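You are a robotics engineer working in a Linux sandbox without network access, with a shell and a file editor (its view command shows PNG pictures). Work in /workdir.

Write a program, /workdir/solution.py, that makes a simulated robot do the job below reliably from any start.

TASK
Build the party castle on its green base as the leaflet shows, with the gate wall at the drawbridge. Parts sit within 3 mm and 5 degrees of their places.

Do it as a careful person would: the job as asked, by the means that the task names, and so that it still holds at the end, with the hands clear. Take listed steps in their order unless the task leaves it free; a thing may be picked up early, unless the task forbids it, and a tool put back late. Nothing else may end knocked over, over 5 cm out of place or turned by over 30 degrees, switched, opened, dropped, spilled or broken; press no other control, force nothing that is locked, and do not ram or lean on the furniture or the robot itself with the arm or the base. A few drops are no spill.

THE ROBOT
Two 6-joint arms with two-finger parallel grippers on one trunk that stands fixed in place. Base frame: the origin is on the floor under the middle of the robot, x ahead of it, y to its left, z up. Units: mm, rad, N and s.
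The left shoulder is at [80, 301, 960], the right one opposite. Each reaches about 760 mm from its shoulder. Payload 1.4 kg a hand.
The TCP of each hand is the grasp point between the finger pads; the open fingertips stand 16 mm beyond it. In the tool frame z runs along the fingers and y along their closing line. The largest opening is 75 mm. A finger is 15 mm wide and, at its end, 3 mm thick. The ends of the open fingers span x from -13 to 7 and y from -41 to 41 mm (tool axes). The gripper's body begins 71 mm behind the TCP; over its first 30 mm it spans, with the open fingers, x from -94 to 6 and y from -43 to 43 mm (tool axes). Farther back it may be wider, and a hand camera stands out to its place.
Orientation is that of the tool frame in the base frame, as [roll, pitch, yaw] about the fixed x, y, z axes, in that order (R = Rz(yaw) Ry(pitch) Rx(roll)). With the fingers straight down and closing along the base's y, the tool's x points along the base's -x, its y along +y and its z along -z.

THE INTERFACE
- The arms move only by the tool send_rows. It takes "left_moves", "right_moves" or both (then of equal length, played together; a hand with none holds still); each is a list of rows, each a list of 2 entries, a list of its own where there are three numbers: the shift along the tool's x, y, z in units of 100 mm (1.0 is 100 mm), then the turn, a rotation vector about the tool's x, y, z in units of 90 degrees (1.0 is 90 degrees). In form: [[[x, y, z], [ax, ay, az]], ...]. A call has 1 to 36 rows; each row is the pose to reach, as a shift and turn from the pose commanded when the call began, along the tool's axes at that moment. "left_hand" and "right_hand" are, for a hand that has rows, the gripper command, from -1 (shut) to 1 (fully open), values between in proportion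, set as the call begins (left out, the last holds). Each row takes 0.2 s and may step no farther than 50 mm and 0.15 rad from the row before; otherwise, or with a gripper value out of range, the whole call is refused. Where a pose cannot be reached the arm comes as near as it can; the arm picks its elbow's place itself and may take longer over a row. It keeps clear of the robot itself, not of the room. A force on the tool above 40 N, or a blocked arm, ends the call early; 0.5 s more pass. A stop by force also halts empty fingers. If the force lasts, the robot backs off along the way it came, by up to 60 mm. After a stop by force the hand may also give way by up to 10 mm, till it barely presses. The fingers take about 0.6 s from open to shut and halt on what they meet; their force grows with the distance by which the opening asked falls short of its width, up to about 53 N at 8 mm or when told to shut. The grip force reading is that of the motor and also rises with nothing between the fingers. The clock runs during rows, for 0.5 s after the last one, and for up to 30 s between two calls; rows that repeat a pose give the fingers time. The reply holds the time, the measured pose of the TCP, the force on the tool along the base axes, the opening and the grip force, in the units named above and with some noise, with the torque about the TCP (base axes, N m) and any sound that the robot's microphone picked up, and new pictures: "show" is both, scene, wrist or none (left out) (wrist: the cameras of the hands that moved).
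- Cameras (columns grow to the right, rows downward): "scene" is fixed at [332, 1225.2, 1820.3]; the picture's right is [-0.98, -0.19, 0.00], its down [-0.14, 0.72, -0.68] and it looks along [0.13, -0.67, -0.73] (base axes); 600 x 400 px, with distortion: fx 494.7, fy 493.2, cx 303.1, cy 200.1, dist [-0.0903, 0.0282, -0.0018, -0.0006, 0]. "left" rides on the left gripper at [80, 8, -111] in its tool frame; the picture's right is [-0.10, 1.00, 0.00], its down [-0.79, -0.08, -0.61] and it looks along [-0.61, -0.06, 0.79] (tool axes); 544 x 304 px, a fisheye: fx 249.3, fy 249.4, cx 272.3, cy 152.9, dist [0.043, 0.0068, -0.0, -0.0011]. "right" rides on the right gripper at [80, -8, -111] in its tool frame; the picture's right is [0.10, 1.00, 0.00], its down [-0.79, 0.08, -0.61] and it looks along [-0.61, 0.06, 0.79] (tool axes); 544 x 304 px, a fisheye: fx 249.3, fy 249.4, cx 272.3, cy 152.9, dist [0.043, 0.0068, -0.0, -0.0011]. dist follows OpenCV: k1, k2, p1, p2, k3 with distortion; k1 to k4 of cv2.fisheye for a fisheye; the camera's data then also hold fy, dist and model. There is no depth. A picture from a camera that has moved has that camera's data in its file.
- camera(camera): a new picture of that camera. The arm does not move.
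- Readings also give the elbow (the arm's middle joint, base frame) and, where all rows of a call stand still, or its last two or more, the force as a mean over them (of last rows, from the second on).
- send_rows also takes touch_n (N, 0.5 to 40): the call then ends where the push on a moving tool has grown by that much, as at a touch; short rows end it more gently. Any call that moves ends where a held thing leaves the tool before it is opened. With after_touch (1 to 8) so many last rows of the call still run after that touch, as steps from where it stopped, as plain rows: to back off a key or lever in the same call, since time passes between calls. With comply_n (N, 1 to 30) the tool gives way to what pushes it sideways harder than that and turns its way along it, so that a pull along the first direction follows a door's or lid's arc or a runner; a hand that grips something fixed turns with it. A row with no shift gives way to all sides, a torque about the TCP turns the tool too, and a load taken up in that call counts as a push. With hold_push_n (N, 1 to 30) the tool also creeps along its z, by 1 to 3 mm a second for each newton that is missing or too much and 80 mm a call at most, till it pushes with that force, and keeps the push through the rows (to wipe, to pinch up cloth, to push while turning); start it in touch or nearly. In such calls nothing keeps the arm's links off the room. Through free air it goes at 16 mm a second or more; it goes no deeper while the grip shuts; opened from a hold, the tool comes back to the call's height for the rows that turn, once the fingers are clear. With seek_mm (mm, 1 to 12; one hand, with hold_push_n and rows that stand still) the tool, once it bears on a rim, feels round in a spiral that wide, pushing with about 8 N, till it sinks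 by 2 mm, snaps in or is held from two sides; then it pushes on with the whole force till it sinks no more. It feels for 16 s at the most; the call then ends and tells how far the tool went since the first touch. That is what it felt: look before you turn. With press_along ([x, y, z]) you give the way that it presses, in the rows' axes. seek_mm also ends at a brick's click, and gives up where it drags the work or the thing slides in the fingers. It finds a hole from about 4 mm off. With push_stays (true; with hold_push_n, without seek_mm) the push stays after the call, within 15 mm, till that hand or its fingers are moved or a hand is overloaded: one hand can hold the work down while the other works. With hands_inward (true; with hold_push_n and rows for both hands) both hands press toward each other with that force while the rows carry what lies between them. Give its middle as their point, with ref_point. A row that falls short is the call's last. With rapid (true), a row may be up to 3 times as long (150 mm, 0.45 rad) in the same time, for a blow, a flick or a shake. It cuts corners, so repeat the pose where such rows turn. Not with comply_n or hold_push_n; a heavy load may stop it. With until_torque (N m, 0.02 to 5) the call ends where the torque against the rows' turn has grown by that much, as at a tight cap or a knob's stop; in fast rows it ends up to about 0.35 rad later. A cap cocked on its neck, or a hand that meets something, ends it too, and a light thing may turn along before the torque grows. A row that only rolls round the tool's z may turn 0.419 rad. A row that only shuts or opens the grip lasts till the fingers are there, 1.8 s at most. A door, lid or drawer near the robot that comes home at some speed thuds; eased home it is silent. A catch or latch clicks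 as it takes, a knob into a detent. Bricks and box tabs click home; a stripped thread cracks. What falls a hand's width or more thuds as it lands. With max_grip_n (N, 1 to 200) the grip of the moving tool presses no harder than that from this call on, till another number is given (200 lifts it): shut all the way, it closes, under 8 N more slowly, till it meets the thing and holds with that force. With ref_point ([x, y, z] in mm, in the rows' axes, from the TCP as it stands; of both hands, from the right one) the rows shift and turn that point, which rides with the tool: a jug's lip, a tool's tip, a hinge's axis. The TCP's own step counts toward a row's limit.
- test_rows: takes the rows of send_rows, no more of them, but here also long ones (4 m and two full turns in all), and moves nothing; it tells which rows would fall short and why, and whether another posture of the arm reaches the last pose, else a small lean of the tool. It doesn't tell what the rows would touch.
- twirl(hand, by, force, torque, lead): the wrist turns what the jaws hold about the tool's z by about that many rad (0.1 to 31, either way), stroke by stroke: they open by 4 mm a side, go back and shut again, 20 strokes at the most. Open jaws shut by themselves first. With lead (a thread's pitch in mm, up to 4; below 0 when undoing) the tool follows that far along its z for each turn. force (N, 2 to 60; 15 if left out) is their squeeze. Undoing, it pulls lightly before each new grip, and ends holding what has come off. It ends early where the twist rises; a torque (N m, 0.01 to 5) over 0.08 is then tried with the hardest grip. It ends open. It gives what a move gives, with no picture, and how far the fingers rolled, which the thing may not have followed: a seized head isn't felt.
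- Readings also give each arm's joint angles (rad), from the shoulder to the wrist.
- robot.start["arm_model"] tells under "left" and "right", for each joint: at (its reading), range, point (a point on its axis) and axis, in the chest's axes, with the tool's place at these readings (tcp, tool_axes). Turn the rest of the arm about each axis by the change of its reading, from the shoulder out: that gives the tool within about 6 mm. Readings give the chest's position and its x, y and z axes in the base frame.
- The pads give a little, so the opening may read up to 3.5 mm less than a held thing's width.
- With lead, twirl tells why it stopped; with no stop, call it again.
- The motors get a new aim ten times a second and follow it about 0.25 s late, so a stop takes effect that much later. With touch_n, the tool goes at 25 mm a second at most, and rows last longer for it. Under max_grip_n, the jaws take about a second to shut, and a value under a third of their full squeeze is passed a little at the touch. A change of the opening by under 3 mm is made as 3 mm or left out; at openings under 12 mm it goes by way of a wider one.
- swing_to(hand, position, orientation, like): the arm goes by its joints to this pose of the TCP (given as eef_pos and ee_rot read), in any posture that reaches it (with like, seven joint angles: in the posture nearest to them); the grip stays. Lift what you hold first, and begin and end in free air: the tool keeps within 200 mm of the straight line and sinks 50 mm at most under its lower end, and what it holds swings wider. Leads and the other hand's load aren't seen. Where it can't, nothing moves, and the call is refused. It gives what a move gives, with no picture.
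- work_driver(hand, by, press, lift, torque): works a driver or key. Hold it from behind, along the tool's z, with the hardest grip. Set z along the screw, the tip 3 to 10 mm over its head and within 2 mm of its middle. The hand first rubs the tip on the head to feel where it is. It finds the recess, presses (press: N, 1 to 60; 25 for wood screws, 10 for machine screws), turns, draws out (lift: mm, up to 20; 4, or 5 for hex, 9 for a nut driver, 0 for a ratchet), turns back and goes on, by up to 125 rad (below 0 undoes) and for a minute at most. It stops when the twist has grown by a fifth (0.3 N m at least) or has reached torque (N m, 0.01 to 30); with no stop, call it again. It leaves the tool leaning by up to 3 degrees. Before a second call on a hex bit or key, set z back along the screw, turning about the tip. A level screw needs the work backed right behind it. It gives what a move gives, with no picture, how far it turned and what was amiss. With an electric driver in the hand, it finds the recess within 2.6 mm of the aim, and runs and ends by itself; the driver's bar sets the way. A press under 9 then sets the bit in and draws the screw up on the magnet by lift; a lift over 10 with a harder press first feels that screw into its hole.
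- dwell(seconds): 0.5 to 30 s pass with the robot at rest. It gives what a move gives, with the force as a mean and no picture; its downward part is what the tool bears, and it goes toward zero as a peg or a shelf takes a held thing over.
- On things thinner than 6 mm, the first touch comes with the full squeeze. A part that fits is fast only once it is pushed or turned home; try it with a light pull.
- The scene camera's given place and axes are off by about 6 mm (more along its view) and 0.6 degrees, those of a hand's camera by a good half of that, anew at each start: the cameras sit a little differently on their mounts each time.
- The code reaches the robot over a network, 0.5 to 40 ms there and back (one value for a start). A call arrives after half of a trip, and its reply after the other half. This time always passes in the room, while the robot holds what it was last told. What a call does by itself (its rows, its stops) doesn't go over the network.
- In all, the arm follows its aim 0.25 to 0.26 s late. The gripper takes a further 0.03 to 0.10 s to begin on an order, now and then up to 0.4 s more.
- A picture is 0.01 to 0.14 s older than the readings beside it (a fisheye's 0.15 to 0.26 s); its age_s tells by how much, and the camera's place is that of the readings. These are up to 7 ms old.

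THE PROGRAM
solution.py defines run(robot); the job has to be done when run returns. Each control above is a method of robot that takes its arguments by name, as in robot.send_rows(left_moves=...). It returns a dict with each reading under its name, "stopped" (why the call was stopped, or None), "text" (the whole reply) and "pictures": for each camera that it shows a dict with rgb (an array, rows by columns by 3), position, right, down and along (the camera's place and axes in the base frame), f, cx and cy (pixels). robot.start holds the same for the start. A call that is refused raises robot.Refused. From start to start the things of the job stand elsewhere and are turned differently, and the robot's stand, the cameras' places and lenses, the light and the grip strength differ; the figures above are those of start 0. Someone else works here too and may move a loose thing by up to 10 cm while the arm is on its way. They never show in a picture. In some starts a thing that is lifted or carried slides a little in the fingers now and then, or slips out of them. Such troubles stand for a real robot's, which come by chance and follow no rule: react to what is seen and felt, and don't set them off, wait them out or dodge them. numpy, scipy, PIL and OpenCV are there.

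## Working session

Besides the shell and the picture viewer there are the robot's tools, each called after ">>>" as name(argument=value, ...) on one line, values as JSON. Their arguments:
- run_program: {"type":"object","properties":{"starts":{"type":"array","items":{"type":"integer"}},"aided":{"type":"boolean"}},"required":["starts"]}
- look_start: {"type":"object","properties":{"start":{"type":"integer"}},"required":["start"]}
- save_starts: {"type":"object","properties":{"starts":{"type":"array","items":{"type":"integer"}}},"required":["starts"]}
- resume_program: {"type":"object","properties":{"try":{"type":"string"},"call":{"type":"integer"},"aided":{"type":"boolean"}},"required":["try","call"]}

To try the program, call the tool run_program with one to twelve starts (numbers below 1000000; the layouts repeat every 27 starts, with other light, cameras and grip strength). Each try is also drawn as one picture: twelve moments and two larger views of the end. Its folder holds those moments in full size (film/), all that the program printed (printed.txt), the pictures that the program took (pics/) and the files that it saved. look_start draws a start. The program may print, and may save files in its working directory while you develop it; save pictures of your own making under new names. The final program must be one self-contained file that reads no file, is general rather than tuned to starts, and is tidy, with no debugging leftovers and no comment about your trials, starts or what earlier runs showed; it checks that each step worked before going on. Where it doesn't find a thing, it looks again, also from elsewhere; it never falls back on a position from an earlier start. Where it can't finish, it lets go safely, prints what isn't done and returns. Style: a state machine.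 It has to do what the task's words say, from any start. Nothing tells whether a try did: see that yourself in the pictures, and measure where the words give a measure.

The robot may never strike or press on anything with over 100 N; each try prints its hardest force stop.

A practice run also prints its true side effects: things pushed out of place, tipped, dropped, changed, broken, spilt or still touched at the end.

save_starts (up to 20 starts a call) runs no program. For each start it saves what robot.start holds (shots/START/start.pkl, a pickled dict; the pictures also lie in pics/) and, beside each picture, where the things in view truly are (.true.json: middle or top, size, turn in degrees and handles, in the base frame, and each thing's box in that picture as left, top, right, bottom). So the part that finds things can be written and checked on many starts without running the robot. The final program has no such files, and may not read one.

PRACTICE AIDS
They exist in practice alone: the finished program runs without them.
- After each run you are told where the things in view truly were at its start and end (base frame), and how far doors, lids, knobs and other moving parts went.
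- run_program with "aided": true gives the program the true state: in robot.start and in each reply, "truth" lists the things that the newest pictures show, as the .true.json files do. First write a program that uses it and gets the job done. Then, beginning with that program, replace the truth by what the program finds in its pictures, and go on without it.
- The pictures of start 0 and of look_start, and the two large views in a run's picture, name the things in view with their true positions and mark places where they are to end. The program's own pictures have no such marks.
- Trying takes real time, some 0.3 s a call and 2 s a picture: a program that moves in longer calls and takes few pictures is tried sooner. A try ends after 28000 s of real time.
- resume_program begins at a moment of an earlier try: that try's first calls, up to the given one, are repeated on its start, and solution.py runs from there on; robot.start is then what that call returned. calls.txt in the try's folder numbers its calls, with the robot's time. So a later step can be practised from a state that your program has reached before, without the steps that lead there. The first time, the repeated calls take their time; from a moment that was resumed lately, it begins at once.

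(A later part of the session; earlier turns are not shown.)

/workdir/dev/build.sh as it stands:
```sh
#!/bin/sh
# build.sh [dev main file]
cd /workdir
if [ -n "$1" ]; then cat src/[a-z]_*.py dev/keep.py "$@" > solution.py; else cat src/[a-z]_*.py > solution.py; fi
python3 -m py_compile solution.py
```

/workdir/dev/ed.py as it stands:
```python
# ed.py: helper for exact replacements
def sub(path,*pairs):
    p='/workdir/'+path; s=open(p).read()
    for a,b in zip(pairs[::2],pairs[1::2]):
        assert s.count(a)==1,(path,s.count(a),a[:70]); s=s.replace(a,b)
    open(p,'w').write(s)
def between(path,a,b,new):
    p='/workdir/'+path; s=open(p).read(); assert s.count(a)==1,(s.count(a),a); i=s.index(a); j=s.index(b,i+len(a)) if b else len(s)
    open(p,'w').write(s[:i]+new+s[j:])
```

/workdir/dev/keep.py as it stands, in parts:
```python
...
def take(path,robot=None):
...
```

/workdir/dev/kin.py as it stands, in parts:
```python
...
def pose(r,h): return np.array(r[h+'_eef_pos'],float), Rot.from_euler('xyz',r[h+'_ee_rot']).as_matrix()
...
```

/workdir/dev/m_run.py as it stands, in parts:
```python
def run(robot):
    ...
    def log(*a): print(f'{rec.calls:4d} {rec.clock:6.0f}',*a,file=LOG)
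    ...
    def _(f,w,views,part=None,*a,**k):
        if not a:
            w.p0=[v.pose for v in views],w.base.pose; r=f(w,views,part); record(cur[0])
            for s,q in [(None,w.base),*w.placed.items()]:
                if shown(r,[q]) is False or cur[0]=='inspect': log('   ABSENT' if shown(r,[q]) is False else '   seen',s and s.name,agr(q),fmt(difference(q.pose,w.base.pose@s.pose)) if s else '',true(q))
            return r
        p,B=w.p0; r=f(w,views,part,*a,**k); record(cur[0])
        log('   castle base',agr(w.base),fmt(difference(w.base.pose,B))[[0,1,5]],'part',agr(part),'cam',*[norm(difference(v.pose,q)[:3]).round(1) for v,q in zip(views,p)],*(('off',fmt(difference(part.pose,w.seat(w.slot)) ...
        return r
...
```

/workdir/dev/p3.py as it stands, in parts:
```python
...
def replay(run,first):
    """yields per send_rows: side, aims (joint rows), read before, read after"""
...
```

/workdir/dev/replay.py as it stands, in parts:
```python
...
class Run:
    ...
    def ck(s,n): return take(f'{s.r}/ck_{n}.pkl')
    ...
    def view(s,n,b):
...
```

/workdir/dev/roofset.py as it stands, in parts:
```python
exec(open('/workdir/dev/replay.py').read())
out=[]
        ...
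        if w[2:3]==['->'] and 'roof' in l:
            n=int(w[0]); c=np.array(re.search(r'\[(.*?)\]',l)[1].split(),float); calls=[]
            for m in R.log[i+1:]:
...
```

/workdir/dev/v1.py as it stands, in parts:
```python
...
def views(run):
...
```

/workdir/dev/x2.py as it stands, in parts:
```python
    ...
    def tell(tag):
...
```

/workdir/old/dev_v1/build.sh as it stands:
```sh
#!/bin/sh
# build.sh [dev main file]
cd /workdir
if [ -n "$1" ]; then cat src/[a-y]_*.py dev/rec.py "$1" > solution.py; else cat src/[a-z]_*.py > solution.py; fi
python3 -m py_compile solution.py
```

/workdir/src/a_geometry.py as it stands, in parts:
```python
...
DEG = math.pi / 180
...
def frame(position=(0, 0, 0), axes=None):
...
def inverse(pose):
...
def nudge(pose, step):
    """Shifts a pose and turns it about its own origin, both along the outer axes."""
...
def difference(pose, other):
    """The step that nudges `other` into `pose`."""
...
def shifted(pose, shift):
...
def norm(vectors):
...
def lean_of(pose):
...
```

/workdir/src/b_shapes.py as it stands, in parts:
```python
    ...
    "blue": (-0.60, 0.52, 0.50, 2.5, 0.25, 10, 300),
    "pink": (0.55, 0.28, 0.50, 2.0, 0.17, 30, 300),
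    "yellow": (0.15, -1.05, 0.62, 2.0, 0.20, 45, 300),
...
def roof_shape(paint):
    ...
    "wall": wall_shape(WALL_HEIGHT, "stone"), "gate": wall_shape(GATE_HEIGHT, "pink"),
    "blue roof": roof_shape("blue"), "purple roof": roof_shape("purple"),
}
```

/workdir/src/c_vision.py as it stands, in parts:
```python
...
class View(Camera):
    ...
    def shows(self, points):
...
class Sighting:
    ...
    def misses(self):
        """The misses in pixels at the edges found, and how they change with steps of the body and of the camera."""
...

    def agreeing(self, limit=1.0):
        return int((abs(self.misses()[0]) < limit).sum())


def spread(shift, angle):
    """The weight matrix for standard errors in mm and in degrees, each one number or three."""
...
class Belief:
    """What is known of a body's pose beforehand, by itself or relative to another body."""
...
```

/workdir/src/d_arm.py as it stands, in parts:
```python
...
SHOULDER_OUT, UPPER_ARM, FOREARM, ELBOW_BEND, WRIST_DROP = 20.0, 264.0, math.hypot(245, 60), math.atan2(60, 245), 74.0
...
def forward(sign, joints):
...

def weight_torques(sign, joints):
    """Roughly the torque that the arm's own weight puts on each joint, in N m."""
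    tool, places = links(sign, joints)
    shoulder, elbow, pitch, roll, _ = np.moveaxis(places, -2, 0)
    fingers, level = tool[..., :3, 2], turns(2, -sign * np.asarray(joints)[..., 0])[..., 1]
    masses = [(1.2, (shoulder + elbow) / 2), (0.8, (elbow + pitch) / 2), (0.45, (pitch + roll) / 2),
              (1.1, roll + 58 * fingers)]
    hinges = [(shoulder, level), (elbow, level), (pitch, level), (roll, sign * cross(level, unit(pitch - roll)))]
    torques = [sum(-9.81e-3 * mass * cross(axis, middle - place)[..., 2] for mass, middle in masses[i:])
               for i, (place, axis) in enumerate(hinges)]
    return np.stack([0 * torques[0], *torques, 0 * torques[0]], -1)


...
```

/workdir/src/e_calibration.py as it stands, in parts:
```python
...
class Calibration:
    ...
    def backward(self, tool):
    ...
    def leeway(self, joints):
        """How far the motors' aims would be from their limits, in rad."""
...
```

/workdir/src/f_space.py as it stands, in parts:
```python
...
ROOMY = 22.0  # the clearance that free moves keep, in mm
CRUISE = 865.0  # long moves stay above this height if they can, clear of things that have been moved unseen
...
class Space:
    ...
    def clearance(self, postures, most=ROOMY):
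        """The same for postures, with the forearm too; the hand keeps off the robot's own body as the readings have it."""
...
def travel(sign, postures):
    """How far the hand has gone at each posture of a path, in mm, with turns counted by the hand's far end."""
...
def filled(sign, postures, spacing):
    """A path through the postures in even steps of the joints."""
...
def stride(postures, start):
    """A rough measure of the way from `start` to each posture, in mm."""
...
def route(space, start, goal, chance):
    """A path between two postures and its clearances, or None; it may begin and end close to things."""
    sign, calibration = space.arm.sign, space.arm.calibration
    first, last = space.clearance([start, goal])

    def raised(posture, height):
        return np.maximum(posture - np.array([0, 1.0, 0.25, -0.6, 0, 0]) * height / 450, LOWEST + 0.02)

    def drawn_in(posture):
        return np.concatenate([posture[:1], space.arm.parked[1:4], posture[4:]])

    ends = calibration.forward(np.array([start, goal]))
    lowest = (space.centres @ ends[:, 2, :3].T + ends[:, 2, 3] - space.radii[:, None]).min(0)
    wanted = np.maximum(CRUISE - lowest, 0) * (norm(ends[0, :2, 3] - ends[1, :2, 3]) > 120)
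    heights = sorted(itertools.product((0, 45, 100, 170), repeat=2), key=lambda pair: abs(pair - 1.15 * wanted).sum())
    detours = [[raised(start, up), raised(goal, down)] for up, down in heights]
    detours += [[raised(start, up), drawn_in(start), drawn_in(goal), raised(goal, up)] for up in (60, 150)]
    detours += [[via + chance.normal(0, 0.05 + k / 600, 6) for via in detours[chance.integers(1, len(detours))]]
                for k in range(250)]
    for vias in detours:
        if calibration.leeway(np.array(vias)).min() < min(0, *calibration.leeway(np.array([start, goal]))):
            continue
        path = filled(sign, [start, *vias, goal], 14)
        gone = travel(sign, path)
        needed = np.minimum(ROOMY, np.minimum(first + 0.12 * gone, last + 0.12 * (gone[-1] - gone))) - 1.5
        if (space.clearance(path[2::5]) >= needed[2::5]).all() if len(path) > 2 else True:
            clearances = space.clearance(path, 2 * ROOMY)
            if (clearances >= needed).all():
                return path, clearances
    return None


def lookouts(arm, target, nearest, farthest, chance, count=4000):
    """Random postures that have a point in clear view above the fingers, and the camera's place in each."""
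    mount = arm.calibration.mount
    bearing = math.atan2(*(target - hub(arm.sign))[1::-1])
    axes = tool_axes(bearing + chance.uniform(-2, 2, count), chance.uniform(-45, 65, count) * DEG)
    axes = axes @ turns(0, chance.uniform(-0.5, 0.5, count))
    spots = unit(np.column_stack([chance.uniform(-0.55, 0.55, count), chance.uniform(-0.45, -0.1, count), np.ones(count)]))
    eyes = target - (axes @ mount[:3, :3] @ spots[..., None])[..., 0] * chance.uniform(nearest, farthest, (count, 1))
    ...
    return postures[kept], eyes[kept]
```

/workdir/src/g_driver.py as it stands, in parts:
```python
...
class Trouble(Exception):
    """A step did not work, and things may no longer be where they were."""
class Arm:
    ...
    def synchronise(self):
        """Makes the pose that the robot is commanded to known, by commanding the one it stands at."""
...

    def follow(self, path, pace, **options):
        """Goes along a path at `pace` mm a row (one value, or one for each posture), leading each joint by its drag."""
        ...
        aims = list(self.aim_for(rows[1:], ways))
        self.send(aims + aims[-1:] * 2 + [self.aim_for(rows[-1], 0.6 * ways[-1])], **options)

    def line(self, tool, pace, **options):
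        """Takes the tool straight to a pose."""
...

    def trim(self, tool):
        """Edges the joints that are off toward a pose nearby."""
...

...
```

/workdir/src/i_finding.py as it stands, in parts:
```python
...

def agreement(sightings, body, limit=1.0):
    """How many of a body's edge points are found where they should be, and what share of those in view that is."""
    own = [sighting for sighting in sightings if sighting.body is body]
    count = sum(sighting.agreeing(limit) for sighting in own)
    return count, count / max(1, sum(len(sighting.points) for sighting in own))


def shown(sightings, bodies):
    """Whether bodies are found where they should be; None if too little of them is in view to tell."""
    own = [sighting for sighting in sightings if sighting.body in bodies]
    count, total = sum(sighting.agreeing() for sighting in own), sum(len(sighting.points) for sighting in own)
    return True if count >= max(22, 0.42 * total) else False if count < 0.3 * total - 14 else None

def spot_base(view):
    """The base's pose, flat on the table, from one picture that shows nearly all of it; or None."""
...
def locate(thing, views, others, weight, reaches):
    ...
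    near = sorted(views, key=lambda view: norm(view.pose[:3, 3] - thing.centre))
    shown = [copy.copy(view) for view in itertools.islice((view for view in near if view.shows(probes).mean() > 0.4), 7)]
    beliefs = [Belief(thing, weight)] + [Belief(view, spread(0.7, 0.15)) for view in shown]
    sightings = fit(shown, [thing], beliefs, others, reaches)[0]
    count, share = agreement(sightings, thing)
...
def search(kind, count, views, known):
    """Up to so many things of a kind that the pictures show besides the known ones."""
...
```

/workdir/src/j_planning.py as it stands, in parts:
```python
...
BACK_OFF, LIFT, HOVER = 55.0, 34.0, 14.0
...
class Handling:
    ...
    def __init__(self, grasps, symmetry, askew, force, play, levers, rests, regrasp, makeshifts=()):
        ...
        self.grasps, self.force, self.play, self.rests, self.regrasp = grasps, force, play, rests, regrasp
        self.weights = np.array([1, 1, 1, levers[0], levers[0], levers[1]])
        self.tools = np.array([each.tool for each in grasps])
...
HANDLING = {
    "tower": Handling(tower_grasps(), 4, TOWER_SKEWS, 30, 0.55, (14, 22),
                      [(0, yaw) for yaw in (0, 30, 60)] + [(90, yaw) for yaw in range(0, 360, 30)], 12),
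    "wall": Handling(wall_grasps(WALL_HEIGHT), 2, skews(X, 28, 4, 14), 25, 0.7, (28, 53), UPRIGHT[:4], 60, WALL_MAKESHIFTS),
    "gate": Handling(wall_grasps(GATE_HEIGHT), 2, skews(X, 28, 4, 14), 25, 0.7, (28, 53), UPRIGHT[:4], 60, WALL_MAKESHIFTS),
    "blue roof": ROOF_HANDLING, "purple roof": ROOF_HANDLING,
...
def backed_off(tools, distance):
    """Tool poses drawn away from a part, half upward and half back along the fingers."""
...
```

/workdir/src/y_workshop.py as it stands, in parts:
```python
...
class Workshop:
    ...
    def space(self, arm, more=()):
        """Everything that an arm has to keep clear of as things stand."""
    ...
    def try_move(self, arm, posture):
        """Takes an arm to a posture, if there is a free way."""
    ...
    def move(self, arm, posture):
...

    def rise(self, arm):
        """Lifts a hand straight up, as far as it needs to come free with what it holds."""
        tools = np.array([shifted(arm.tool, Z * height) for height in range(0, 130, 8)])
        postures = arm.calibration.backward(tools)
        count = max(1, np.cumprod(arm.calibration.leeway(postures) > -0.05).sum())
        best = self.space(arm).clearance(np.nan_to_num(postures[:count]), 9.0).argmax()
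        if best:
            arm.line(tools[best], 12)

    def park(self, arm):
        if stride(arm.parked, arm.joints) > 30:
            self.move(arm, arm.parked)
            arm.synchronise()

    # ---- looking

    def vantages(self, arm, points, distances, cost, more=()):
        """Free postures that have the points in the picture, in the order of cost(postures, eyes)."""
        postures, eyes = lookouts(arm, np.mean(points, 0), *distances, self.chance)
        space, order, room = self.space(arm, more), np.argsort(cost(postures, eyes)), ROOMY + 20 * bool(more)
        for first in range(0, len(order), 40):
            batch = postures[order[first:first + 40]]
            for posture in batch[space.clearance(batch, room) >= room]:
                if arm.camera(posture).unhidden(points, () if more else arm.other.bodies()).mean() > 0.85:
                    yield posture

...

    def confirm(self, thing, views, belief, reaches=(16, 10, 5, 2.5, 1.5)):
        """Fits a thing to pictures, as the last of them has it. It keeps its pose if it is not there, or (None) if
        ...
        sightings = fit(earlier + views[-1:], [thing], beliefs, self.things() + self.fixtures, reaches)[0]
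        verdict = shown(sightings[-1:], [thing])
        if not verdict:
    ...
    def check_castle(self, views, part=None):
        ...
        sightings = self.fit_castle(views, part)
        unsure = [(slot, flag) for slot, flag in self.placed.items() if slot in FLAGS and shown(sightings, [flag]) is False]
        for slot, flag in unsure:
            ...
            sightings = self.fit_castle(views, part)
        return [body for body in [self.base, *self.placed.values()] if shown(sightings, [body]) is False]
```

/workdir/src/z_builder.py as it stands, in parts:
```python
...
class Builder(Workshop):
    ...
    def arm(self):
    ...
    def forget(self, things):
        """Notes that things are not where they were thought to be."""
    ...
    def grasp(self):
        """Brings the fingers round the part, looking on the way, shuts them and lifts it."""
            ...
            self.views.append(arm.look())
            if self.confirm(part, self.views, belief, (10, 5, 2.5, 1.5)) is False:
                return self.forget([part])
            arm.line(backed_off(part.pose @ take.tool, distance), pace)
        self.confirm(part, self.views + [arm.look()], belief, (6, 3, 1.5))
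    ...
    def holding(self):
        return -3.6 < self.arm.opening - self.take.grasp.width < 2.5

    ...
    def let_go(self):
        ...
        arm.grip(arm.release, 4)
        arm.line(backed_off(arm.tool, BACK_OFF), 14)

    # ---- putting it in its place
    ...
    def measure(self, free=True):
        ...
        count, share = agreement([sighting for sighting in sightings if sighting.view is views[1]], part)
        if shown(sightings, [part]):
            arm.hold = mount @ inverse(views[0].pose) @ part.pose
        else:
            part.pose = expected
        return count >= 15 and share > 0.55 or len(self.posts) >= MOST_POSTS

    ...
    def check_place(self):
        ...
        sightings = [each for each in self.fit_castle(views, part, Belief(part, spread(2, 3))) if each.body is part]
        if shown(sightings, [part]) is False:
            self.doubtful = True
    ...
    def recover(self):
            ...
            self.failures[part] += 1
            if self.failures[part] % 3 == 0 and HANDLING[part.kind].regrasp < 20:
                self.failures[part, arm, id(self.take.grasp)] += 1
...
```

```bash
cd /workdir && cp -r src old/src_038 && python3 - <<'E'
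exec(open('dev/ed.py').read())
sub('src/c_vision.py','''    def agreeing(self, limit=1.0):
        return int((abs(self.misses()[0]) < limit).sum())
''','''    def agreeing(self):
        """How many edge points are found within a pixel of their places, or at close range within three quarters of a mm."""
        return int((abs(self.misses()[0]) < max(1.0, 190 / norm(self.body.centre - self.view.pose[:3, 3]))).sum())
''')
sub('src/i_finding.py','def agreement(sightings, body, limit=1.0):','def agreement(sightings, body):','sighting.agreeing(limit)','sighting.agreeing()')
sub('src/b_shapes.py','''    "pink": (''','''    "lilac": (0.42, 0.76, 0.2, 2.0, 0.22, 10, 300),  # purple and blue as they may look at a roof's glossy rim
    "azure": (-0.60, 0.52, 0.0, 2.5, 0.25, 10, 300),
    "pink": (''','roof_shape("blue"), "purple roof": roof_shape("purple")','roof_shape("azure"), "purple roof": roof_shape("lilac")')
sub('src/z_builder.py','self.take.grasp.width < 2.5','self.take.grasp.width < 1.0')
E
grep -n "agreeing(\|agreement(" src/*.py | cut -c1-170; cat dev/keep.py; cat dev/env.py
```

```text
src/c_vision.py:179:    def agreeing(self):
src/i_finding.py:19:def agreement(sightings, body):
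src/i_finding.py:22:    count = sum(sighting.agreeing() for sighting in own)
src/i_finding.py:29:    count, total = sum(sighting.agreeing() for sighting in own), sum(len(sighting.points) for sighting in own)
src/i_finding.py:46:            found.append((*agreement(sightings, base), base.pose))
src/i_finding.py:58:    count, share = agreement(sightings, thing)
src/i_finding.py:59:    return count - 0.7 * max((sighting.agreeing() for sighting in sightings), default=0), share
src/y_workshop.py:241:                count, share = agreement(sightings, self.base)
src/y_workshop.py:292:            count, total = sum(each.agreeing() for each in sightings), sum(len(each.points) for each in sightings)
src/y_workshop.py:295:            if agreement(sightings[-1:], part)[1] > enough:
src/z_builder.py:343:        count, share = agreement([sighting for sighting in sightings if sighting.view is views[1]], part)


# dev only
import pickle, time, os, glob, io, sys, traceback
np.set_printoptions(precision=2, suppress=True, linewidth=220)
G_=globals()
def fmt(d): return np.round(d*[1,1,1,1/DEG,1/DEG,1/DEG],1)
class Recorder:
    def __init__(s, robot, first=0):
        s.robot=robot; s.Refused=robot.Refused; s.start=robot.start; s.calls=first; s.pics={'left':0,'right':0}; s.clock=0; s.log=[]
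    truth=None; watch=staticmethod(lambda t:0)
    def __getattr__(s,name):
        def call(**kw):
            s.calls+=1
            r=getattr(s.robot,name)(**kw); s.clock=r.get('clock',s.clock); s.last=r
            if r.get('truth') is not None and name=='camera': s.truth=r['truth']; s.watch(r['truth'])
            for h,p in r.get('pictures',{}).items(): s.pics[h]+=1; p['number']=s.calls
            return r
        return call
class Keeper(pickle.Pickler):
    def persistent_id(s,o):
        if isinstance(o,type) and G_.get(o.__name__) is o and o.__module__==Recorder.__module__: return ('class',o.__name__)
        if isinstance(o,Recorder): return ('robot',)
        if isinstance(o,Slot): return ('slot',o.name)
        if o is s.refused: return ('refused',)
        if isinstance(o,Shape):
            for k,v in SHAPES.items():
                if v is o: return ('shape',k)
            if hasattr(o,'made'): return ('made',)+o.made
        if isinstance(o,np.ndarray) and o.shape==(304,544,3):
            return ('image',str(o.dtype),cv2.imencode('.jpg',np.clip(o,0,255).astype(np.uint8),[1,97,cv2.IMWRITE_JPEG_SAMPLING_FACTOR,cv2.IMWRITE_JPEG_SAMPLING_FACTOR_444])[1].tobytes())
class Taker(pickle.Unpickler):
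    robot=None
    def persistent_load(s,p):
        if p[0]=='class': return G_[p[1]]
        if p[0]=='robot': return s.robot
        if p[0]=='slot': return [x for st in STEPS for x in st if x.name==p[1]][0]
        if p[0]=='refused': return getattr(s.robot,'Refused',KeyError)
        if p[0]=='shape': return SHAPES[p[1]]
        if p[0]=='made': return G_[p[1]](*p[2])
        if p[0]=='image': return cv2.imdecode(np.frombuffer(p[2],np.uint8),1).astype(p[1])
def _mark(name):
    f=G_[name]
    def g(*a): o=f(*a); o.made=(name,a); return o
    G_[name]=g
for _n in('hand_shape','wrist_shape','limb_shape'): _mark(_n)
def keep(o,path):
    with open(path,'wb') as f: k=Keeper(f); k.refused=getattr(o,'refused',k); k.dump(o)
def take(path,robot=None):
    with open(path,'rb') as f: t=Taker(f); t.robot=robot; return t.load()
def overlay(v,sightings=(),sc=2,lim=1.0,box=None):
    im=cv2.resize(np.clip(v.image,0,255).astype(np.uint8),None,fx=sc,fy=sc,interpolation=cv2.INTER_CUBIC); P=[]
    for s in sightings:
        if s.view is not v or not len(s.points): continue
        uv=(v.project(apply(s.body.pose,s.points))+.5)*sc-.5; m=np.full(len(uv),np.nan); m[s.found]=s.misses()[0]; P.append(uv)
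        for u,e in zip(uv,m):
            c=(255,0,0) if np.isnan(e) else (255,255,0) if abs(e)>lim else (0,255,255)
            x,y=int(round(u[0])),int(round(u[1])); im[max(y,0):max(y+1+(sc>2),0),max(x,0):max(x+1+(sc>2),0)]=c
    if box and P:
        c=(P[0].min(0)+P[0].max(0))/2; im=cv2.getRectSubPix(im,(box,box),(int(c[0]),int(c[1])))
    return im[::-1,::-1].copy()
def sheet(ims,cols,out='/workdir/viz/a.png',labels=None):
    H=max(i.shape[0] for i in ims);W=max(i.shape[1] for i in ims)
    ims=[cv2.copyMakeBorder(i,0,H-i.shape[0],0,W-i.shape[1],0) for i in ims]
    for k,i in enumerate(ims): cv2.putText(i,str(labels[k] if labels else k),(3,14),0,.5,(255,255,0),1)
    while len(ims)%cols: ims.append(np.zeros_like(ims[0]))
    cv2.imwrite(out,np.vstack([np.hstack(ims[i:i+cols]) for i in range(0,len(ims),cols)])[:,:,::-1])
import glob,json
for _f in sorted(glob.glob(__import__('os').environ.get('SRC','/workdir/src')+'/[a-z]_*.py'))+['/workdir/dev/keep.py']: exec(compile(open(_f).read(),_f,'exec'),globals())
KIND={'castle base':'base','castle tower':'tower','castle wall':'wall','gate wall':'gate','castle flag':'flag'}
def truth(start):
    T={}
    for c in ['scene','left','right']:
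        for t in json.load(open(f'/workdir/shots/{start%27}/pics/000_{c}.true.json'))['things']: T[(t['name'],tuple(t['centre']))]=t
    for t in T.values(): t['kind']=KIND.get(t['name']) or ('blue roof' if t['centre'][1]>0 else 'purple roof')
    return sorted(T.values(),key=lambda t:(t['kind'],t['centre'][0]))
```

```bash
cd /workdir && cat > dev/t72.py <<'E'
exec(open('/workdir/dev/replay.py').read())
out=[]
f0=fit; res=[]
def fit(*a,**k):
    r=f0(*a,**k); res.append(r[0][-1]); return r
for r in sorted(glob.glob('runs/03[4-8]_*'))[int(sys.argv[1])::2]:
    r=os.path.basename(r); R=Run(r)
    for i,l in enumerate(R.log):
        w=l.split()
        if w[2:3]==['->']:
            n=int(w[0]); c=np.array(re.search(r'\[(.*?)\]',l)[1].split(),float); calls=[]; tr=''; op=float(re.search(r'open ([\d.]+)',l)[1])
            for m in R.log[i+1:]:
                if ' grip ' in m or 'CHOOSE' in m: break
                if 'confirm' in m and int(m.split()[0]) in R.M: calls.append(int(m.split()[0])); tr=m[m.find('true'):] if 'true' in m else ''
            if len(calls)<3 or n not in R.cks: continue
            b=R.ck(n); p=min(b.parts,key=lambda p:norm(p.centre-c))
            for a in b.arms: a.opening=op; a.read=a.aim=a.parked
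            V=[R.view(k,b) for k in dict.fromkeys(calls)]
            level=abs(p.pose[2,:3]).max()>0.9999 and p.kind!='flag'; bel=Belief(p,spread([5,5,2],[0.7 if level else 4]*2+[0.1 if 'roof' in p.kind else 4])); o=[]
            for k in range(len(V)):
                b.confirm(p,V[:k+1],bel,(16,10,5,2.5,1.5) if k==0 else (10,5,2.5,1.5) if k<len(V)-1 else (6,3,1.5)); o.append((res[-1].agreeing(),len(res[-1].points)))
            out.append((f'{r}@{n}',p.kind,o,tr,round(lean_of(p.pose)/DEG)))
pickle.dump(out,open(f'/tmp/conf{sys.argv[1]}.pkl','wb'))
E
export OMP_NUM_THREADS=1 OPENBLAS_NUM_THREADS=1; (python3 dev/t72.py 0 & python3 dev/t72.py 1; wait) 2>&1 | tail -5; cat > dev/t73.py <<'E'
import pickle,numpy as np
D=pickle.load(open('/tmp/conf0.pkl','rb'))+pickle.load(open('/tmp/conf1.pkl','rb'))
for k in('tower','wall','gate','blue roof','purple roof','flag'):
    E=[d for d in D if d[1]==k]; A=np.array([[c/t if t>=30 else np.nan for c,t in d[2][-3:]] for d in E])
    print(k,len(E),np.nanpercentile(A,[0,5,20,50],axis=0).round(2).tolist(),'few',np.isnan(A).sum(0))
    for d,a in zip(E,A):
        if np.nanmin([*a,1])<0.55: print('    ',d[0],*[f'{c}:{t}' for c,t in d[2]],d[3],'L',d[4])
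E
python3 dev/t73.py 2>&1 | cut -c1-170 | head -70
```

```text
tower 96 [[0.69, 0.54, 0.1], [0.82, 0.73, 0.66], [0.91, 0.93, 0.91], [0.96, 0.96, 0.96]] few [0 0 0]
     038_start187@249 216:302 83:154 69:81 true [-3 -4  2] L90 Y-25 L 90
     034_start152@241 191:214 102:112 7:73 true [  7 -10   1] L90 Y29 L 90
     034_start155@248 202:221 186:189 34:109 true [-13  -4   8] L90 Y-15 L 91
     034_start160@260 236:310 119:163 18:95 true [-1 -4  2] L90 Y27 L 91
wall 60 [[0.9, 0.83, 0.0], [0.94, 0.92, 0.88], [0.97, 0.95, 0.94], [1.0, 0.97, 0.96]] few [1 5 5]
     034_start153@437 0:19 1:23 0:53 true [ 0  2 -1] L0 Y1 L 0
gate 20 [[0.8, 0.82, 0.64], [0.93, 0.83, 0.65], [0.95, 0.94, 0.88], [0.99, 0.97, 0.92]] few [0 0 1]
blue roof 40 [[0.75, 0.79, 0.87], [0.93, 0.91, 0.88], [0.97, 0.96, 0.93], [0.99, 0.98, 0.98]] few [0 0 1]
purple roof 42 [[0.01, 0.0, 0.0], [0.14, 0.15, 0.13], [0.86, 0.9, 0.83], [0.96, 0.94, 0.94]] few [0 0 0]
     034_start152@660 5:82 0:50 0:65 true [-14  -8  -1] L20 L 0
     037_start163@629 10:92 10:84 6:60 true [-3  0 -2] L19 L 0
     038_start173@658 1:92 2:92 0:86 true [-8 -4 -1] L19 L 0
flag 78 [[0.08, 0.44, 0.27], [0.56, 0.59, 0.58], [0.73, 0.75, 0.71], [0.83, 0.86, 0.84]] few [0 0 0]
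     034_start150@596 71:79 44:63 17:62 true [5 4 5] L4 Y0 L 3
     034_start153@956 49:111 49:111 57:86 true [-19  -1   5] L2 Y-19 L 9
     038_start175@584 63:107 43:86 28:76 true [-75  -1   0] L4 Y0 L 2
     038_start175@628 7:90 89:105 77:107 true [-14  -2   0] L4 Y1 L 3
     037_start163@695 67:115 43:86 46:84 true [ 9  3 -2] L4 Y-0 L 5
     038_start171@656 63:111 73:107 46:88 true [10  8 -1] L4 Y1 L 3
     038_start178@649 57:105 43:78 50:74 true [-119    0    0] L4 Y-0 L 1
     038_start178@688 52:107 56:80 46:76 true [ 5  1 -1] L4 Y0 L 1
```

```bash
cd /workdir && sed -i 's/res.append(r\[0\]\[-1\]); return r/res.append((r[0][-1].agreeing(),len(r[0][-1].points))); return r/; s/o.append((res\[-1\].agreeing(),len(res\[-1\].points)))/o.append(res[-1])/' dev/t72.py; export OMP_NUM_THREADS=1 OPENBLAS_NUM_THREADS=1; (python3 dev/t72.py 0 & python3 dev/t72.py 1; wait) 2>&1 | tail -5; python3 dev/t73.py 2>&1 | cut -c1-170 | head -70
```

```text
tower 96 [[0.69, 0.54, 0.3], [0.82, 0.73, 0.66], [0.91, 0.93, 0.91], [0.96, 0.96, 0.96]] few [0 0 0]
     038_start187@249 216:302 83:154 69:81 true [-3 -4  2] L90 Y-25 L 90
     034_start152@241 191:214 102:112 22:73 true [  7 -10   1] L90 Y29 L 90
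     034_start155@248 202:221 186:189 36:109 true [-13  -4   8] L90 Y-15 L 91
     034_start160@260 236:310 119:163 29:95 true [-1 -4  2] L90 Y27 L 91
wall 60 [[0.9, 0.83, 0.42], [0.94, 0.92, 0.88], [0.97, 0.95, 0.94], [1.0, 0.97, 0.96]] few [1 5 5]
     034_start153@437 14:19 14:23 22:53 true [ 0  2 -1] L0 Y1 L 0
gate 20 [[0.8, 0.82, 0.64], [0.93, 0.83, 0.65], [0.95, 0.94, 0.88], [0.99, 0.97, 0.92]] few [0 0 1]
blue roof 40 [[0.75, 0.79, 0.87], [0.93, 0.91, 0.88], [0.97, 0.96, 0.93], [0.99, 0.98, 0.98]] few [0 0 1]
purple roof 42 [[0.21, 0.2, 0.02], [0.35, 0.39, 0.43], [0.86, 0.9, 0.83], [0.96, 0.94, 0.94]] few [0 0 0]
     034_start152@660 17:82 14:50 1:65 true [-14  -8  -1] L20 L 0
     037_start163@629 30:92 31:84 25:60 true [-3  0 -2] L19 L 0
     038_start173@658 29:92 18:92 20:86 true [-8 -4 -1] L19 L 0
flag 78 [[0.38, 0.44, 0.31], [0.56, 0.59, 0.58], [0.73, 0.75, 0.71], [0.83, 0.86, 0.84]] few [0 0 0]
     034_start150@596 71:79 44:63 19:62 true [5 4 5] L4 Y0 L 3
     034_start153@956 49:111 49:111 57:86 true [-19  -1   5] L2 Y-19 L 9
     038_start175@584 63:107 43:86 28:76 true [-75  -1   0] L4 Y0 L 2
     038_start175@628 34:90 89:105 77:107 true [-14  -2   0] L4 Y1 L 3
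     037_start163@695 67:115 43:86 46:84 true [ 9  3 -2] L4 Y-0 L 5
     038_start171@656 63:111 73:107 46:88 true [10  8 -1] L4 Y1 L 3
     038_start178@649 57:105 43:78 50:74 true [-119    0    0] L4 Y-0 L 1
     038_start178@688 52:107 56:80 46:76 true [ 5  1 -1] L4 Y0 L 1
```

```bash
cd /workdir && cat > dev/t74.py <<'E'
import glob,re,collections,numpy as np,sys
S=collections.defaultdict(list)
for f in sorted(glob.glob('/workdir/runs/%s_*/log.txt'%sys.argv[1])):
    kind=None; st=None
    for l in open(f).read().splitlines():
        w=l.split()
        if w[2:3]==['->']: kind=next(k for k in('tower','wall','gate','roof','flag') if k in l)
        if len(w)==3 and w[2].isupper(): st=w[2]
        m=re.search(r' part (\d+):(\d+)/(\d+):(\d+)',l)
        if m and st in('LINE_UP','PUSH_HOME'): S[kind].append((*map(int,m.groups()),f.split('/')[3][:3]+'_'+f.split('/')[3][9:],int(w[0]),st[0]))
for k,v in S.items():
    A=np.array([x[:4] for x in v]); c,t=A[:,0]+A[:,2],A[:,1]+A[:,3]; bad=c<np.maximum(22,.42*t)
    print(k,len(v),np.percentile(c/np.maximum(t,1),[0,1,5,50]).round(2),'own n',np.percentile(A[:,1],[5,50]),'not shown',bad.sum(),'False',(c<.3*t-14).sum())
    by=collections.defaultdict(list)
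    for x,b in zip(v,bad):
        if b: by[x[4]].append(x)
    for r,xs in by.items(): print('    ',r,len(xs),*['%s%d %d:%d/%d:%d'%(x[6],x[5],*x[:4]) for x in xs[::max(1,len(xs)//4)][:4]])
E
python3 dev/t74.py '03[3-8]' | cut -c1-170
```

```text
tower 644 [0.45 0.47 0.51 0.9 ] own n [175. 212.] not shown 0 False 0
wall 366 [0.39 0.52 0.79 0.92] own n [ 0. 36.] not shown 5 False 0
     034_155 1 P401 0:0/24:61
     034_161 1 P354 2:2/25:64
     038_171 1 P409 0:0/21:26
     038_172 1 P321 2:2/14:34
     038_175 1 P302 0:0/5:6
gate 116 [0.48 0.5  0.63 0.9 ] own n [ 0.  37.5] not shown 4 False 0
     034_153 1 P535 0:0/20:26
     034_155 1 P490 2:6/18:35
     038_181 1 P466 0:0/20:21
     038_185 1 P434 2:2/12:27
roof 557 [0.18 0.22 0.27 0.68] own n [46. 75.] not shown 114 False 3
     034_152 97 L686 11:57/15:78 L774 12:72/19:61 L871 13:68/31:47 L958 11:57/22:39
     034_161 1 L597 8:44/41:76
     038_173 16 L684 12:84/15:29 L700 16:84/16:37 P715 12:84/17:33 L734 12:86/21:29
flag 511 [0.42 0.53 0.67 0.86] own n [17.5 48. ] not shown 3 False 0
     034_149 3 P858 0:11/20:34 P861 0:11/18:30 P864 0:10/20:33
```

```bash
cd /workdir && python3 - <<'E'
exec(open('dev/ed.py').read())
between('src/i_finding.py','def shown(sightings, bodies):','def spot_base','''def shown(sightings, body, least=0.3):
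    """Whether a body is found where it should be: not if clearly less than the `least` share of its edges are.
    None if too little of it is in view to tell."""
    own = [sighting for sighting in sightings if sighting.body is body]
    count, total = sum(sighting.agreeing() for sighting in own), sum(len(sighting.points) for sighting in own)
    return False if count < least * total - 14 else True if count >= max(22, 0.42 * total) else None


''')
sub('src/i_finding.py','''    shown = [copy.copy(view) for view in itertools.islice((view for view in near if view.shows(probes).mean() > 0.4), 7)]
    beliefs = [Belief(thing, weight)] + [Belief(view, spread(0.7, 0.15)) for view in shown]
    sightings = fit(shown, [thing], beliefs, others, reaches)[0]''','''    used = [copy.copy(view) for view in itertools.islice((view for view in near if view.shows(probes).mean() > 0.4), 7)]
    beliefs = [Belief(thing, weight)] + [Belief(view, spread(0.7, 0.15)) for view in used]
    sightings = fit(used, [thing], beliefs, others, reaches)[0]''')
sub('src/y_workshop.py','reaches=(16, 10, 5, 2.5, 1.5)):','reaches=(16, 10, 5, 2.5, 1.5), least=0.3):','shown(sightings[-1:], [thing])','shown(sightings[-1:], thing, least)',
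 'shown(sightings, [flag])','shown(sightings, flag)','shown(sightings, [body])','shown(sightings, body)')
between('src/y_workshop.py','    def rise(self, arm):','    # ---- looking','''    def rise(self, arm):
        """Lifts a hand straight up, as far as it needs to come free with what it holds."""
        tools, postures = arm.within_reach(shifted(arm.tool, Z * 128))
        best = self.space(arm).clearance(postures, 9.0).argmax()
        if best:
            arm.line(tools[best], 12)

    def back_off(self, arm):
        """Draws the fingers away from a part, half upward and half back; at the limit of its reach, in the way that is left."""
        tool = arm.tool
        goals = [backed_off(tool, BACK_OFF), shifted(tool, Z * BACK_OFF), tool @ frame(-Z * BACK_OFF)]
        tools = max((arm.within_reach(goal)[0] for goal in goals), key=lambda tools: min(len(tools), 10))
        if len(tools) > 1:
            arm.line(tools[-1], 14)

    def park(self, arm):
        """Takes an arm to its place at the side; if it is hemmed in, the other arm gives way first."""
        if stride(arm.parked, arm.joints) > 30:
            if not self.try_move(arm, arm.parked):
                self.rise(arm)
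                self.try_move(arm.other, arm.other.parked)
                self.move(arm, arm.parked)
            arm.synchronise()

''')
between('src/g_driver.py','    def line(self, tool, pace, **options):','    def trim(','''    def within_reach(self, tool, count=17):
        """Tool poses on the straight way to a pose and their postures, as far along it as the arm can get."""
        start, step = self.tool, difference(tool, self.tool)
        tools = np.array([nudge(start, step * share) for share in np.linspace(0, 1, count)])
        postures = np.vstack([self.joints, self.calibration.backward(tools[1:])])
        leeways = self.calibration.leeway(postures)
        reached = np.cumprod(leeways > min(-0.1, leeways[0] - 0.01)).sum()
        return tools[:reached], postures[:reached]

    def line(self, tool, pace):
        """Takes the tool straight to a pose."""
        path = self.within_reach(tool, 9)[1]
        if len(path) < 9:
            raise Trouble("a straight move is out of reach")
        self.follow(path, pace)

''')
sub('src/g_driver.py','def follow(self, path, pace, **options):','def follow(self, path, pace):','0.6 * ways[-1])], **options)','0.6 * ways[-1])])')
sub('src/z_builder.py','''        arm.line(backed_off(arm.tool, BACK_OFF), 14)
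''','''        self.back_off(arm)
''','''            if self.confirm(part, self.views, belief, (10, 5, 2.5, 1.5)) is False:
                return self.forget([part])
''','''            if self.confirm(part, self.views, belief, (10, 5, 2.5, 1.5), 0.58 if self.failures[part.kind] < 3 else 0.3) is False:
                self.failures[part.kind] += 1
                self.back_off(arm)
                return self.forget([part])
''','''        if shown(sightings, [part]):
            arm.hold = mount @ inverse(views[0].pose) @ part.pose
        else:
            part.pose = expected
''','''        if shown(sightings, part):
            arm.hold = mount @ inverse(views[0].pose) @ part.pose
        else:
            askew, part.pose = shown(sightings, part, 0.5) is False, expected
            if askew and len(self.posts) > 1 and HANDLING[part.kind].sturdy:
                raise Trouble(f"the {part.kind} doesn't sit in the fingers as it should")
''','if shown(sightings, [part]) is False:','if shown(sightings, part) is False:','HANDLING[part.kind].regrasp < 20','HANDLING[part.kind].sturdy')
sub('src/j_planning.py','''        self.weights = np''','''        self.sturdy = regrasp < 20  # whether it can be set down anywhere without risk
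        self.weights = np''')
s=open('dev/m_run.py').read().replace('shown(r,[q])','shown(r,q)'); open('dev/m_run.py','w').write(s)
E
grep -n "shown(" src/*.py | cut -c1-160; grep -n "\.line(\|\.follow(" src/*.py | cut -c1-150; sed -n 1,45p src/e_calibration.py
```

```text
src/i_finding.py:26:def shown(sightings, body, least=0.3):
src/y_workshop.py:291:        verdict = shown(sightings[-1:], thing, least)
src/y_workshop.py:355:        unsure = [(slot, flag) for slot, flag in self.placed.items() if slot in FLAGS and shown(sightings, flag) is False]
src/y_workshop.py:360:        return [body for body in [self.base, *self.placed.values()] if shown(sightings, body) is False]
src/z_builder.py:346:        if shown(sightings, part):
src/z_builder.py:349:            askew, part.pose = shown(sightings, part, 0.5) is False, expected
src/z_builder.py:408:        if shown(sightings, part) is False:
src/g_driver.py:122:        self.follow(path, pace)
src/y_workshop.py:139:            arm.follow(found[0], np.clip(10 + found[1], 14, 44))
src/y_workshop.py:152:            arm.line(tools[best], 12)
src/y_workshop.py:160:            arm.line(tools[-1], 14)
src/z_builder.py:210:            arm.line(backed_off(part.pose @ take.tool, distance), pace)
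src/z_builder.py:224:        arm.line(shifted(arm.tool, Z * take.lift), 12)
src/z_builder.py:260:        arm.line(shifted(tool, -Z * 5), 9)
src/z_builder.py:390:            arm.line(nudge(arm.tool, difference(goal @ inverse(arm.hold), part.pose @ inverse(arm.hold))), 10)
src/z_builder.py:453:        arm.line(nudge(tool, difference(arm.tool, self.watch_flag())), 10)


# ---------------------------------------------------------------- calibration

TABLE = 730.0
BASE_TOP = TABLE + BASE_HEIGHT
PLAY = np.array([3.2, 0, 0, 0, 0.7, 0.6]) * 1e-3  # backlash of the joints that carry no weight
GIVE = np.array([0, 0.085, 0.06, 0.06, 0.06, 0.06])  # share of a motor's strain that its gear takes up
SAG = np.array([0, 1.15, 0, 9.0, 11.0, 0]) * 1e-3  # rad for each N m


class Calibration:
    """How an arm's true joint angles differ from its readings, and where its camera sits on the hand."""

    # How large each error is likely to be: joint offsets, sag, the hand's seat on the arm, the arm's on the trunk.
    SPREAD = np.array([0.012, 0.01, 0.01, 0.05, 0.04, 0.04] + [4e-4, 1e-3, 3e-3, 3e-3]
                      + [1.0, 1.2, 1.2, 0.003, 0.008, 0.008] + [12, 5, 3, 0.003, 0.015, 0.002])

    def __init__(self, sign, mount):
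        self.sign, self.mount = sign, mount
        self.set(np.zeros(len(self.SPREAD)))

    def set(self, values):
        self.values = values
        self.offsets, self.sag = values[:6], SAG + np.concatenate([[0], values[6:10], [0]])
        self.seat = nudge(np.eye(4), values[10:16])
        self.root = nudge(frame(hub(self.sign)), values[16:]) @ frame(-hub(self.sign))

    def forward(self, joints):
        return self.root @ forward(self.sign, joints) @ self.seat

    def backward(self, tool):
        return backward(self.sign, inverse(self.root) @ tool @ inverse(self.seat))

    def leeway(self, joints):
        """How far the motors' aims would be from their limits, in rad."""
        return leeway(joints - self.offsets) - 0.03

    def bias(self, joints):
        return self.offsets + self.sag * weight_torques(self.sign, joints)

    def true_joints(self, read, strain):
        """`strain` is how far each motor's aim lies beyond its reading."""
        return read + self.bias(read) - PLAY * np.tanh(strain / 0.004) - GIVE * strain
```

```bash
cd /workdir && sed -n 1,72p src/d_arm.py; grep -n "LOWEST\|HIGHEST" src/*.py | cut -c1-150; grep -m3 "joint angles" runs/038_start173/*.txt | head -3
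```

```text
# ---------------------------------------------------------------- the arms' build

SIDES = {"left": 1, "right": -1}
SHOULDER_OUT, UPPER_ARM, FOREARM, ELBOW_BEND, WRIST_DROP = 20.0, 264.0, math.hypot(245, 60), math.atan2(60, 245), 74.0
WRIST_TO_TCP, MOTOR_OUT = np.array([44.0, 0.0, 166.3]), 68.0
LOWEST = np.array([-2.583, -1.536, 0.035, -1.536, 0.035, -2.059])
HIGHEST = np.array([3.019, 2.059, 3.054, 1.536, 3.107, 2.059])
DOWN = np.diag([-1.0, 1.0, -1.0])
FULL_OPENING = 75.0


def turns(axis, angles):
    """Rotation matrices about a base axis (0, 1 or 2), one for each angle."""
    i, j = (axis + 1) % 3, (axis + 2) % 3
    matrices = np.zeros(np.shape(angles) + (3, 3))
    matrices[..., axis, axis] = 1
    matrices[..., i, i] = matrices[..., j, j] = np.cos(angles)
    matrices[..., j, i] = np.sin(angles)
    matrices[..., i, j] = -np.sin(angles)
    return matrices


def tool_axes(heading, tilt):
    """Fingers leaning out from straight down by `tilt`, toward `heading`."""
    return turns(2, heading) @ turns(1, -np.asarray(tilt)) @ DOWN


def hub(sign):
    return np.array([60.0, 300.0 * sign, 960.0])


def links(sign, joints):
    """The tool's pose and the places of shoulder, elbow, wrist pitch, wrist roll and its motor, for one or many postures."""
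    q = np.moveaxis(np.asarray(joints, float), -1, 0)
    swing = turns(2, -sign * q[0])
    pitched = swing @ turns(1, q[1] + q[2] + q[3] - math.pi)
    shoulder = hub(sign) + SHOULDER_OUT * swing[..., 0]
    elbow = shoulder + UPPER_ARM * (swing @ turns(1, q[1]))[..., 2]
    pitch = elbow + FOREARM * (swing @ turns(1, q[1] + q[2] - ELBOW_BEND))[..., 2]
    roll = pitch - WRIST_DROP * pitched[..., 2]
    tool = np.zeros(q.shape[1:] + (4, 4))
    tool[..., :3, :3] = pitched @ turns(0, sign * (q[4] - math.pi / 2)) @ turns(2, sign * q[5]) @ DOWN
    tool[..., :3, 3] = roll + tool[..., :3, :3] @ WRIST_TO_TCP
    tool[..., 3, 3] = 1
    return tool, np.stack([shoulder, elbow, pitch, roll, roll + MOTOR_OUT * pitched[..., 0]], -2)


def forward(sign, joints):
    return links(sign, joints)[0]


def backward(sign, tool):
    """The joint angles for one or many tool poses; NaN where the arm is too short."""
    axes = tool[..., :3, :3]
    roll = tool[..., :3, 3] - axes @ WRIST_TO_TCP - hub(sign)
    swing = np.arctan2(roll[..., 1], roll[..., 0])
    local = turns(2, -swing) @ axes @ DOWN
    pitch = np.arctan2(local[..., 0, 2], local[..., 2, 2])
    out = np.hypot(roll[..., 0], roll[..., 1]) - SHOULDER_OUT + WRIST_DROP * np.sin(pitch)
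    up = roll[..., 2] + WRIST_DROP * np.cos(pitch)
    cosine = (out * out + up * up - UPPER_ARM ** 2 - FOREARM ** 2) / (2 * UPPER_ARM * FOREARM)
    bend = np.where(abs(cosine) < 1, np.arccos(np.clip(cosine, -1, 1)), np.nan)
    shoulder = np.arctan2(out, up) - np.arctan2(FOREARM * np.sin(bend), UPPER_ARM + FOREARM * np.cos(bend))
    elbow = bend + ELBOW_BEND
    return np.stack([-sign * swing, shoulder, elbow, pitch + math.pi - shoulder - elbow,
                     sign * np.arcsin(np.clip(-local[..., 1, 2], -1, 1)) + math.pi / 2,
                     sign * np.arctan2(local[..., 1, 0], local[..., 1, 1])], -1)


def leeway(joints):
src/d_arm.py:8:LOWEST = np.array([-2.583, -1.536, 0.035, -1.536, 0.035, -2.059])
src/d_arm.py:9:HIGHEST = np.array([3.019, 2.059, 3.054, 1.536, 3.107, 2.059])
src/d_arm.py:74:    lowest = LOWEST + [0, 0, ELBOW_BEND + 0.15, 0, 0.2, 0]
src/d_arm.py:75:    highest = HIGHEST - [0, 0, 0, 0, 0.2, 0]
src/f_space.py:123:        return np.maximum(posture - np.array([0, 1.0, 0.25, -0.6, 0, 0]) * height / 450, LOWEST + 0.02)
```

```bash
cd /workdir && python3 - <<'E'
exec(open('dev/ed.py').read())
sub('src/d_arm.py','''LOWEST = np.array([-2.583, -1.536, 0.035, -1.536, 0.035, -2.059])
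HIGHEST = np.array([3.019, 2.059, 3.054, 1.536, 3.107, 2.059])
''','''# The joints' limits, drawn in to keep clear of a straight elbow and of a locked wrist.
LOWEST = np.array([-2.583, -1.536, ELBOW_BEND + 0.185, -1.536, 0.235, -2.059])
HIGHEST = np.array([3.019, 2.059, 3.054, 1.536, 2.907, 2.059])
''','abs(cosine) < 1, np.arccos','abs(cosine) < 1.01, np.arccos')
between('src/d_arm.py','def leeway(joints):','def weight_torques','''def leeway(joints):
    """How far postures are from the joints' limits, in rad; negative if out of reach."""
    return np.nan_to_num(np.minimum(joints - LOWEST, HIGHEST - joints).min(-1), nan=-1.0)


''')
between('src/f_space.py','''    first, last = space.clearance([start, goal])''','def lookouts','''    first, last = space.clearance([start, goal])
    limits = (np.min([start, goal, LOWEST + calibration.offsets + 0.03], 0), np.max([start, goal, HIGHEST + calibration.offsets - 0.03], 0))

    def raised(posture, height):
        return posture - np.array([0, 1.0, 0.25, -0.6, 0, 0]) * height / 450

    def drawn_in(posture):
        return np.concatenate([posture[:1], space.arm.parked[1:4], posture[4:]])

    ends = calibration.forward(np.array([start, goal]))
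    lowest = (space.centres @ ends[:, 2, :3].T + ends[:, 2, 3] - space.radii[:, None]).min(0)
    wanted = np.maximum(CRUISE - lowest, 0) * (norm(ends[0, :2, 3] - ends[1, :2, 3]) > 120)
    heights = sorted(itertools.product((0, 45, 100, 170), repeat=2), key=lambda pair: abs(pair - 1.15 * wanted).sum())
    detours = [[raised(start, up), raised(goal, down)] for up, down in heights]
    detours += [[raised(start, up), drawn_in(start), drawn_in(goal), raised(goal, up)] for up in (60, 150)]
    detours += [[via + chance.normal(0, 0.05 + k % 250 / 600, 6) for via in detours[chance.integers(1, len(detours))]]
                for k in range(750)]
    for vias, room in zip(detours, np.interp(range(len(detours)), (250, 750), (ROOMY, ROOMY / 2))):
        path = filled(sign, [start, *np.clip(vias, *limits), goal], 14)
        gone = travel(sign, path)
        needed = np.minimum(room, np.minimum(first + 0.12 * gone, last + 0.12 * (gone[-1] - gone))) - 1.5
        if (space.clearance(path[2::5]) >= needed[2::5]).all() if len(path) > 2 else True:
            clearances = space.clearance(path, 2 * ROOMY)
            if (clearances >= needed).all():
                return path, clearances
    return None


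''')
E
python3 dev/t68.py | cut -c1-220
```

```text
038_start173 ['APPROACH', 'TROUBLE', 'PRINT', 'RECOVER', 'CHOOSE', 'APPROACH', 'TROUBLE', 'PRINT', 'END']
 q [ 0.23  0.79  1.04  1.1   0.95 -1.21] leeway 0.43 tool [532 126 914] other [375  35 970] 701.0 clear [22. 22.]
  route True 1.8  route True 1.8  route True 1.8  other True
038_start171 ['CHECK_PLACE', 'CHOOSE', 'APPROACH', 'GRASP', 'TROUBLE', 'PRINT', 'RECOVER', 'CHOOSE', 'APPROACH']
 q [0.55 0.01 2.13 0.71 2.09 1.6 ] leeway 0.42 tool [364 163 914] other [ 248 -390 1020] 5.0 clear [22. 22.]
  route True 0.0  route True 0.0  route True 0.0  other True
038_start186 ['PREPARE', 'TROUBLE', 'PRINT', 'RECOVER', 'PREPARE']
 q [ 1.26  1.1   0.56  1.42  2.2  -1.05] leeway 0.09 tool [333 131 927] other [ 249  390 1023] 5.0 clear [22. 22.]
  route True 0.9  route True 0.9  route True 0.9  other True
```

```bash
cd /workdir && dev/build.sh dev/m_run.py && cp -r src old/src_039
```

```text
(no output)
```

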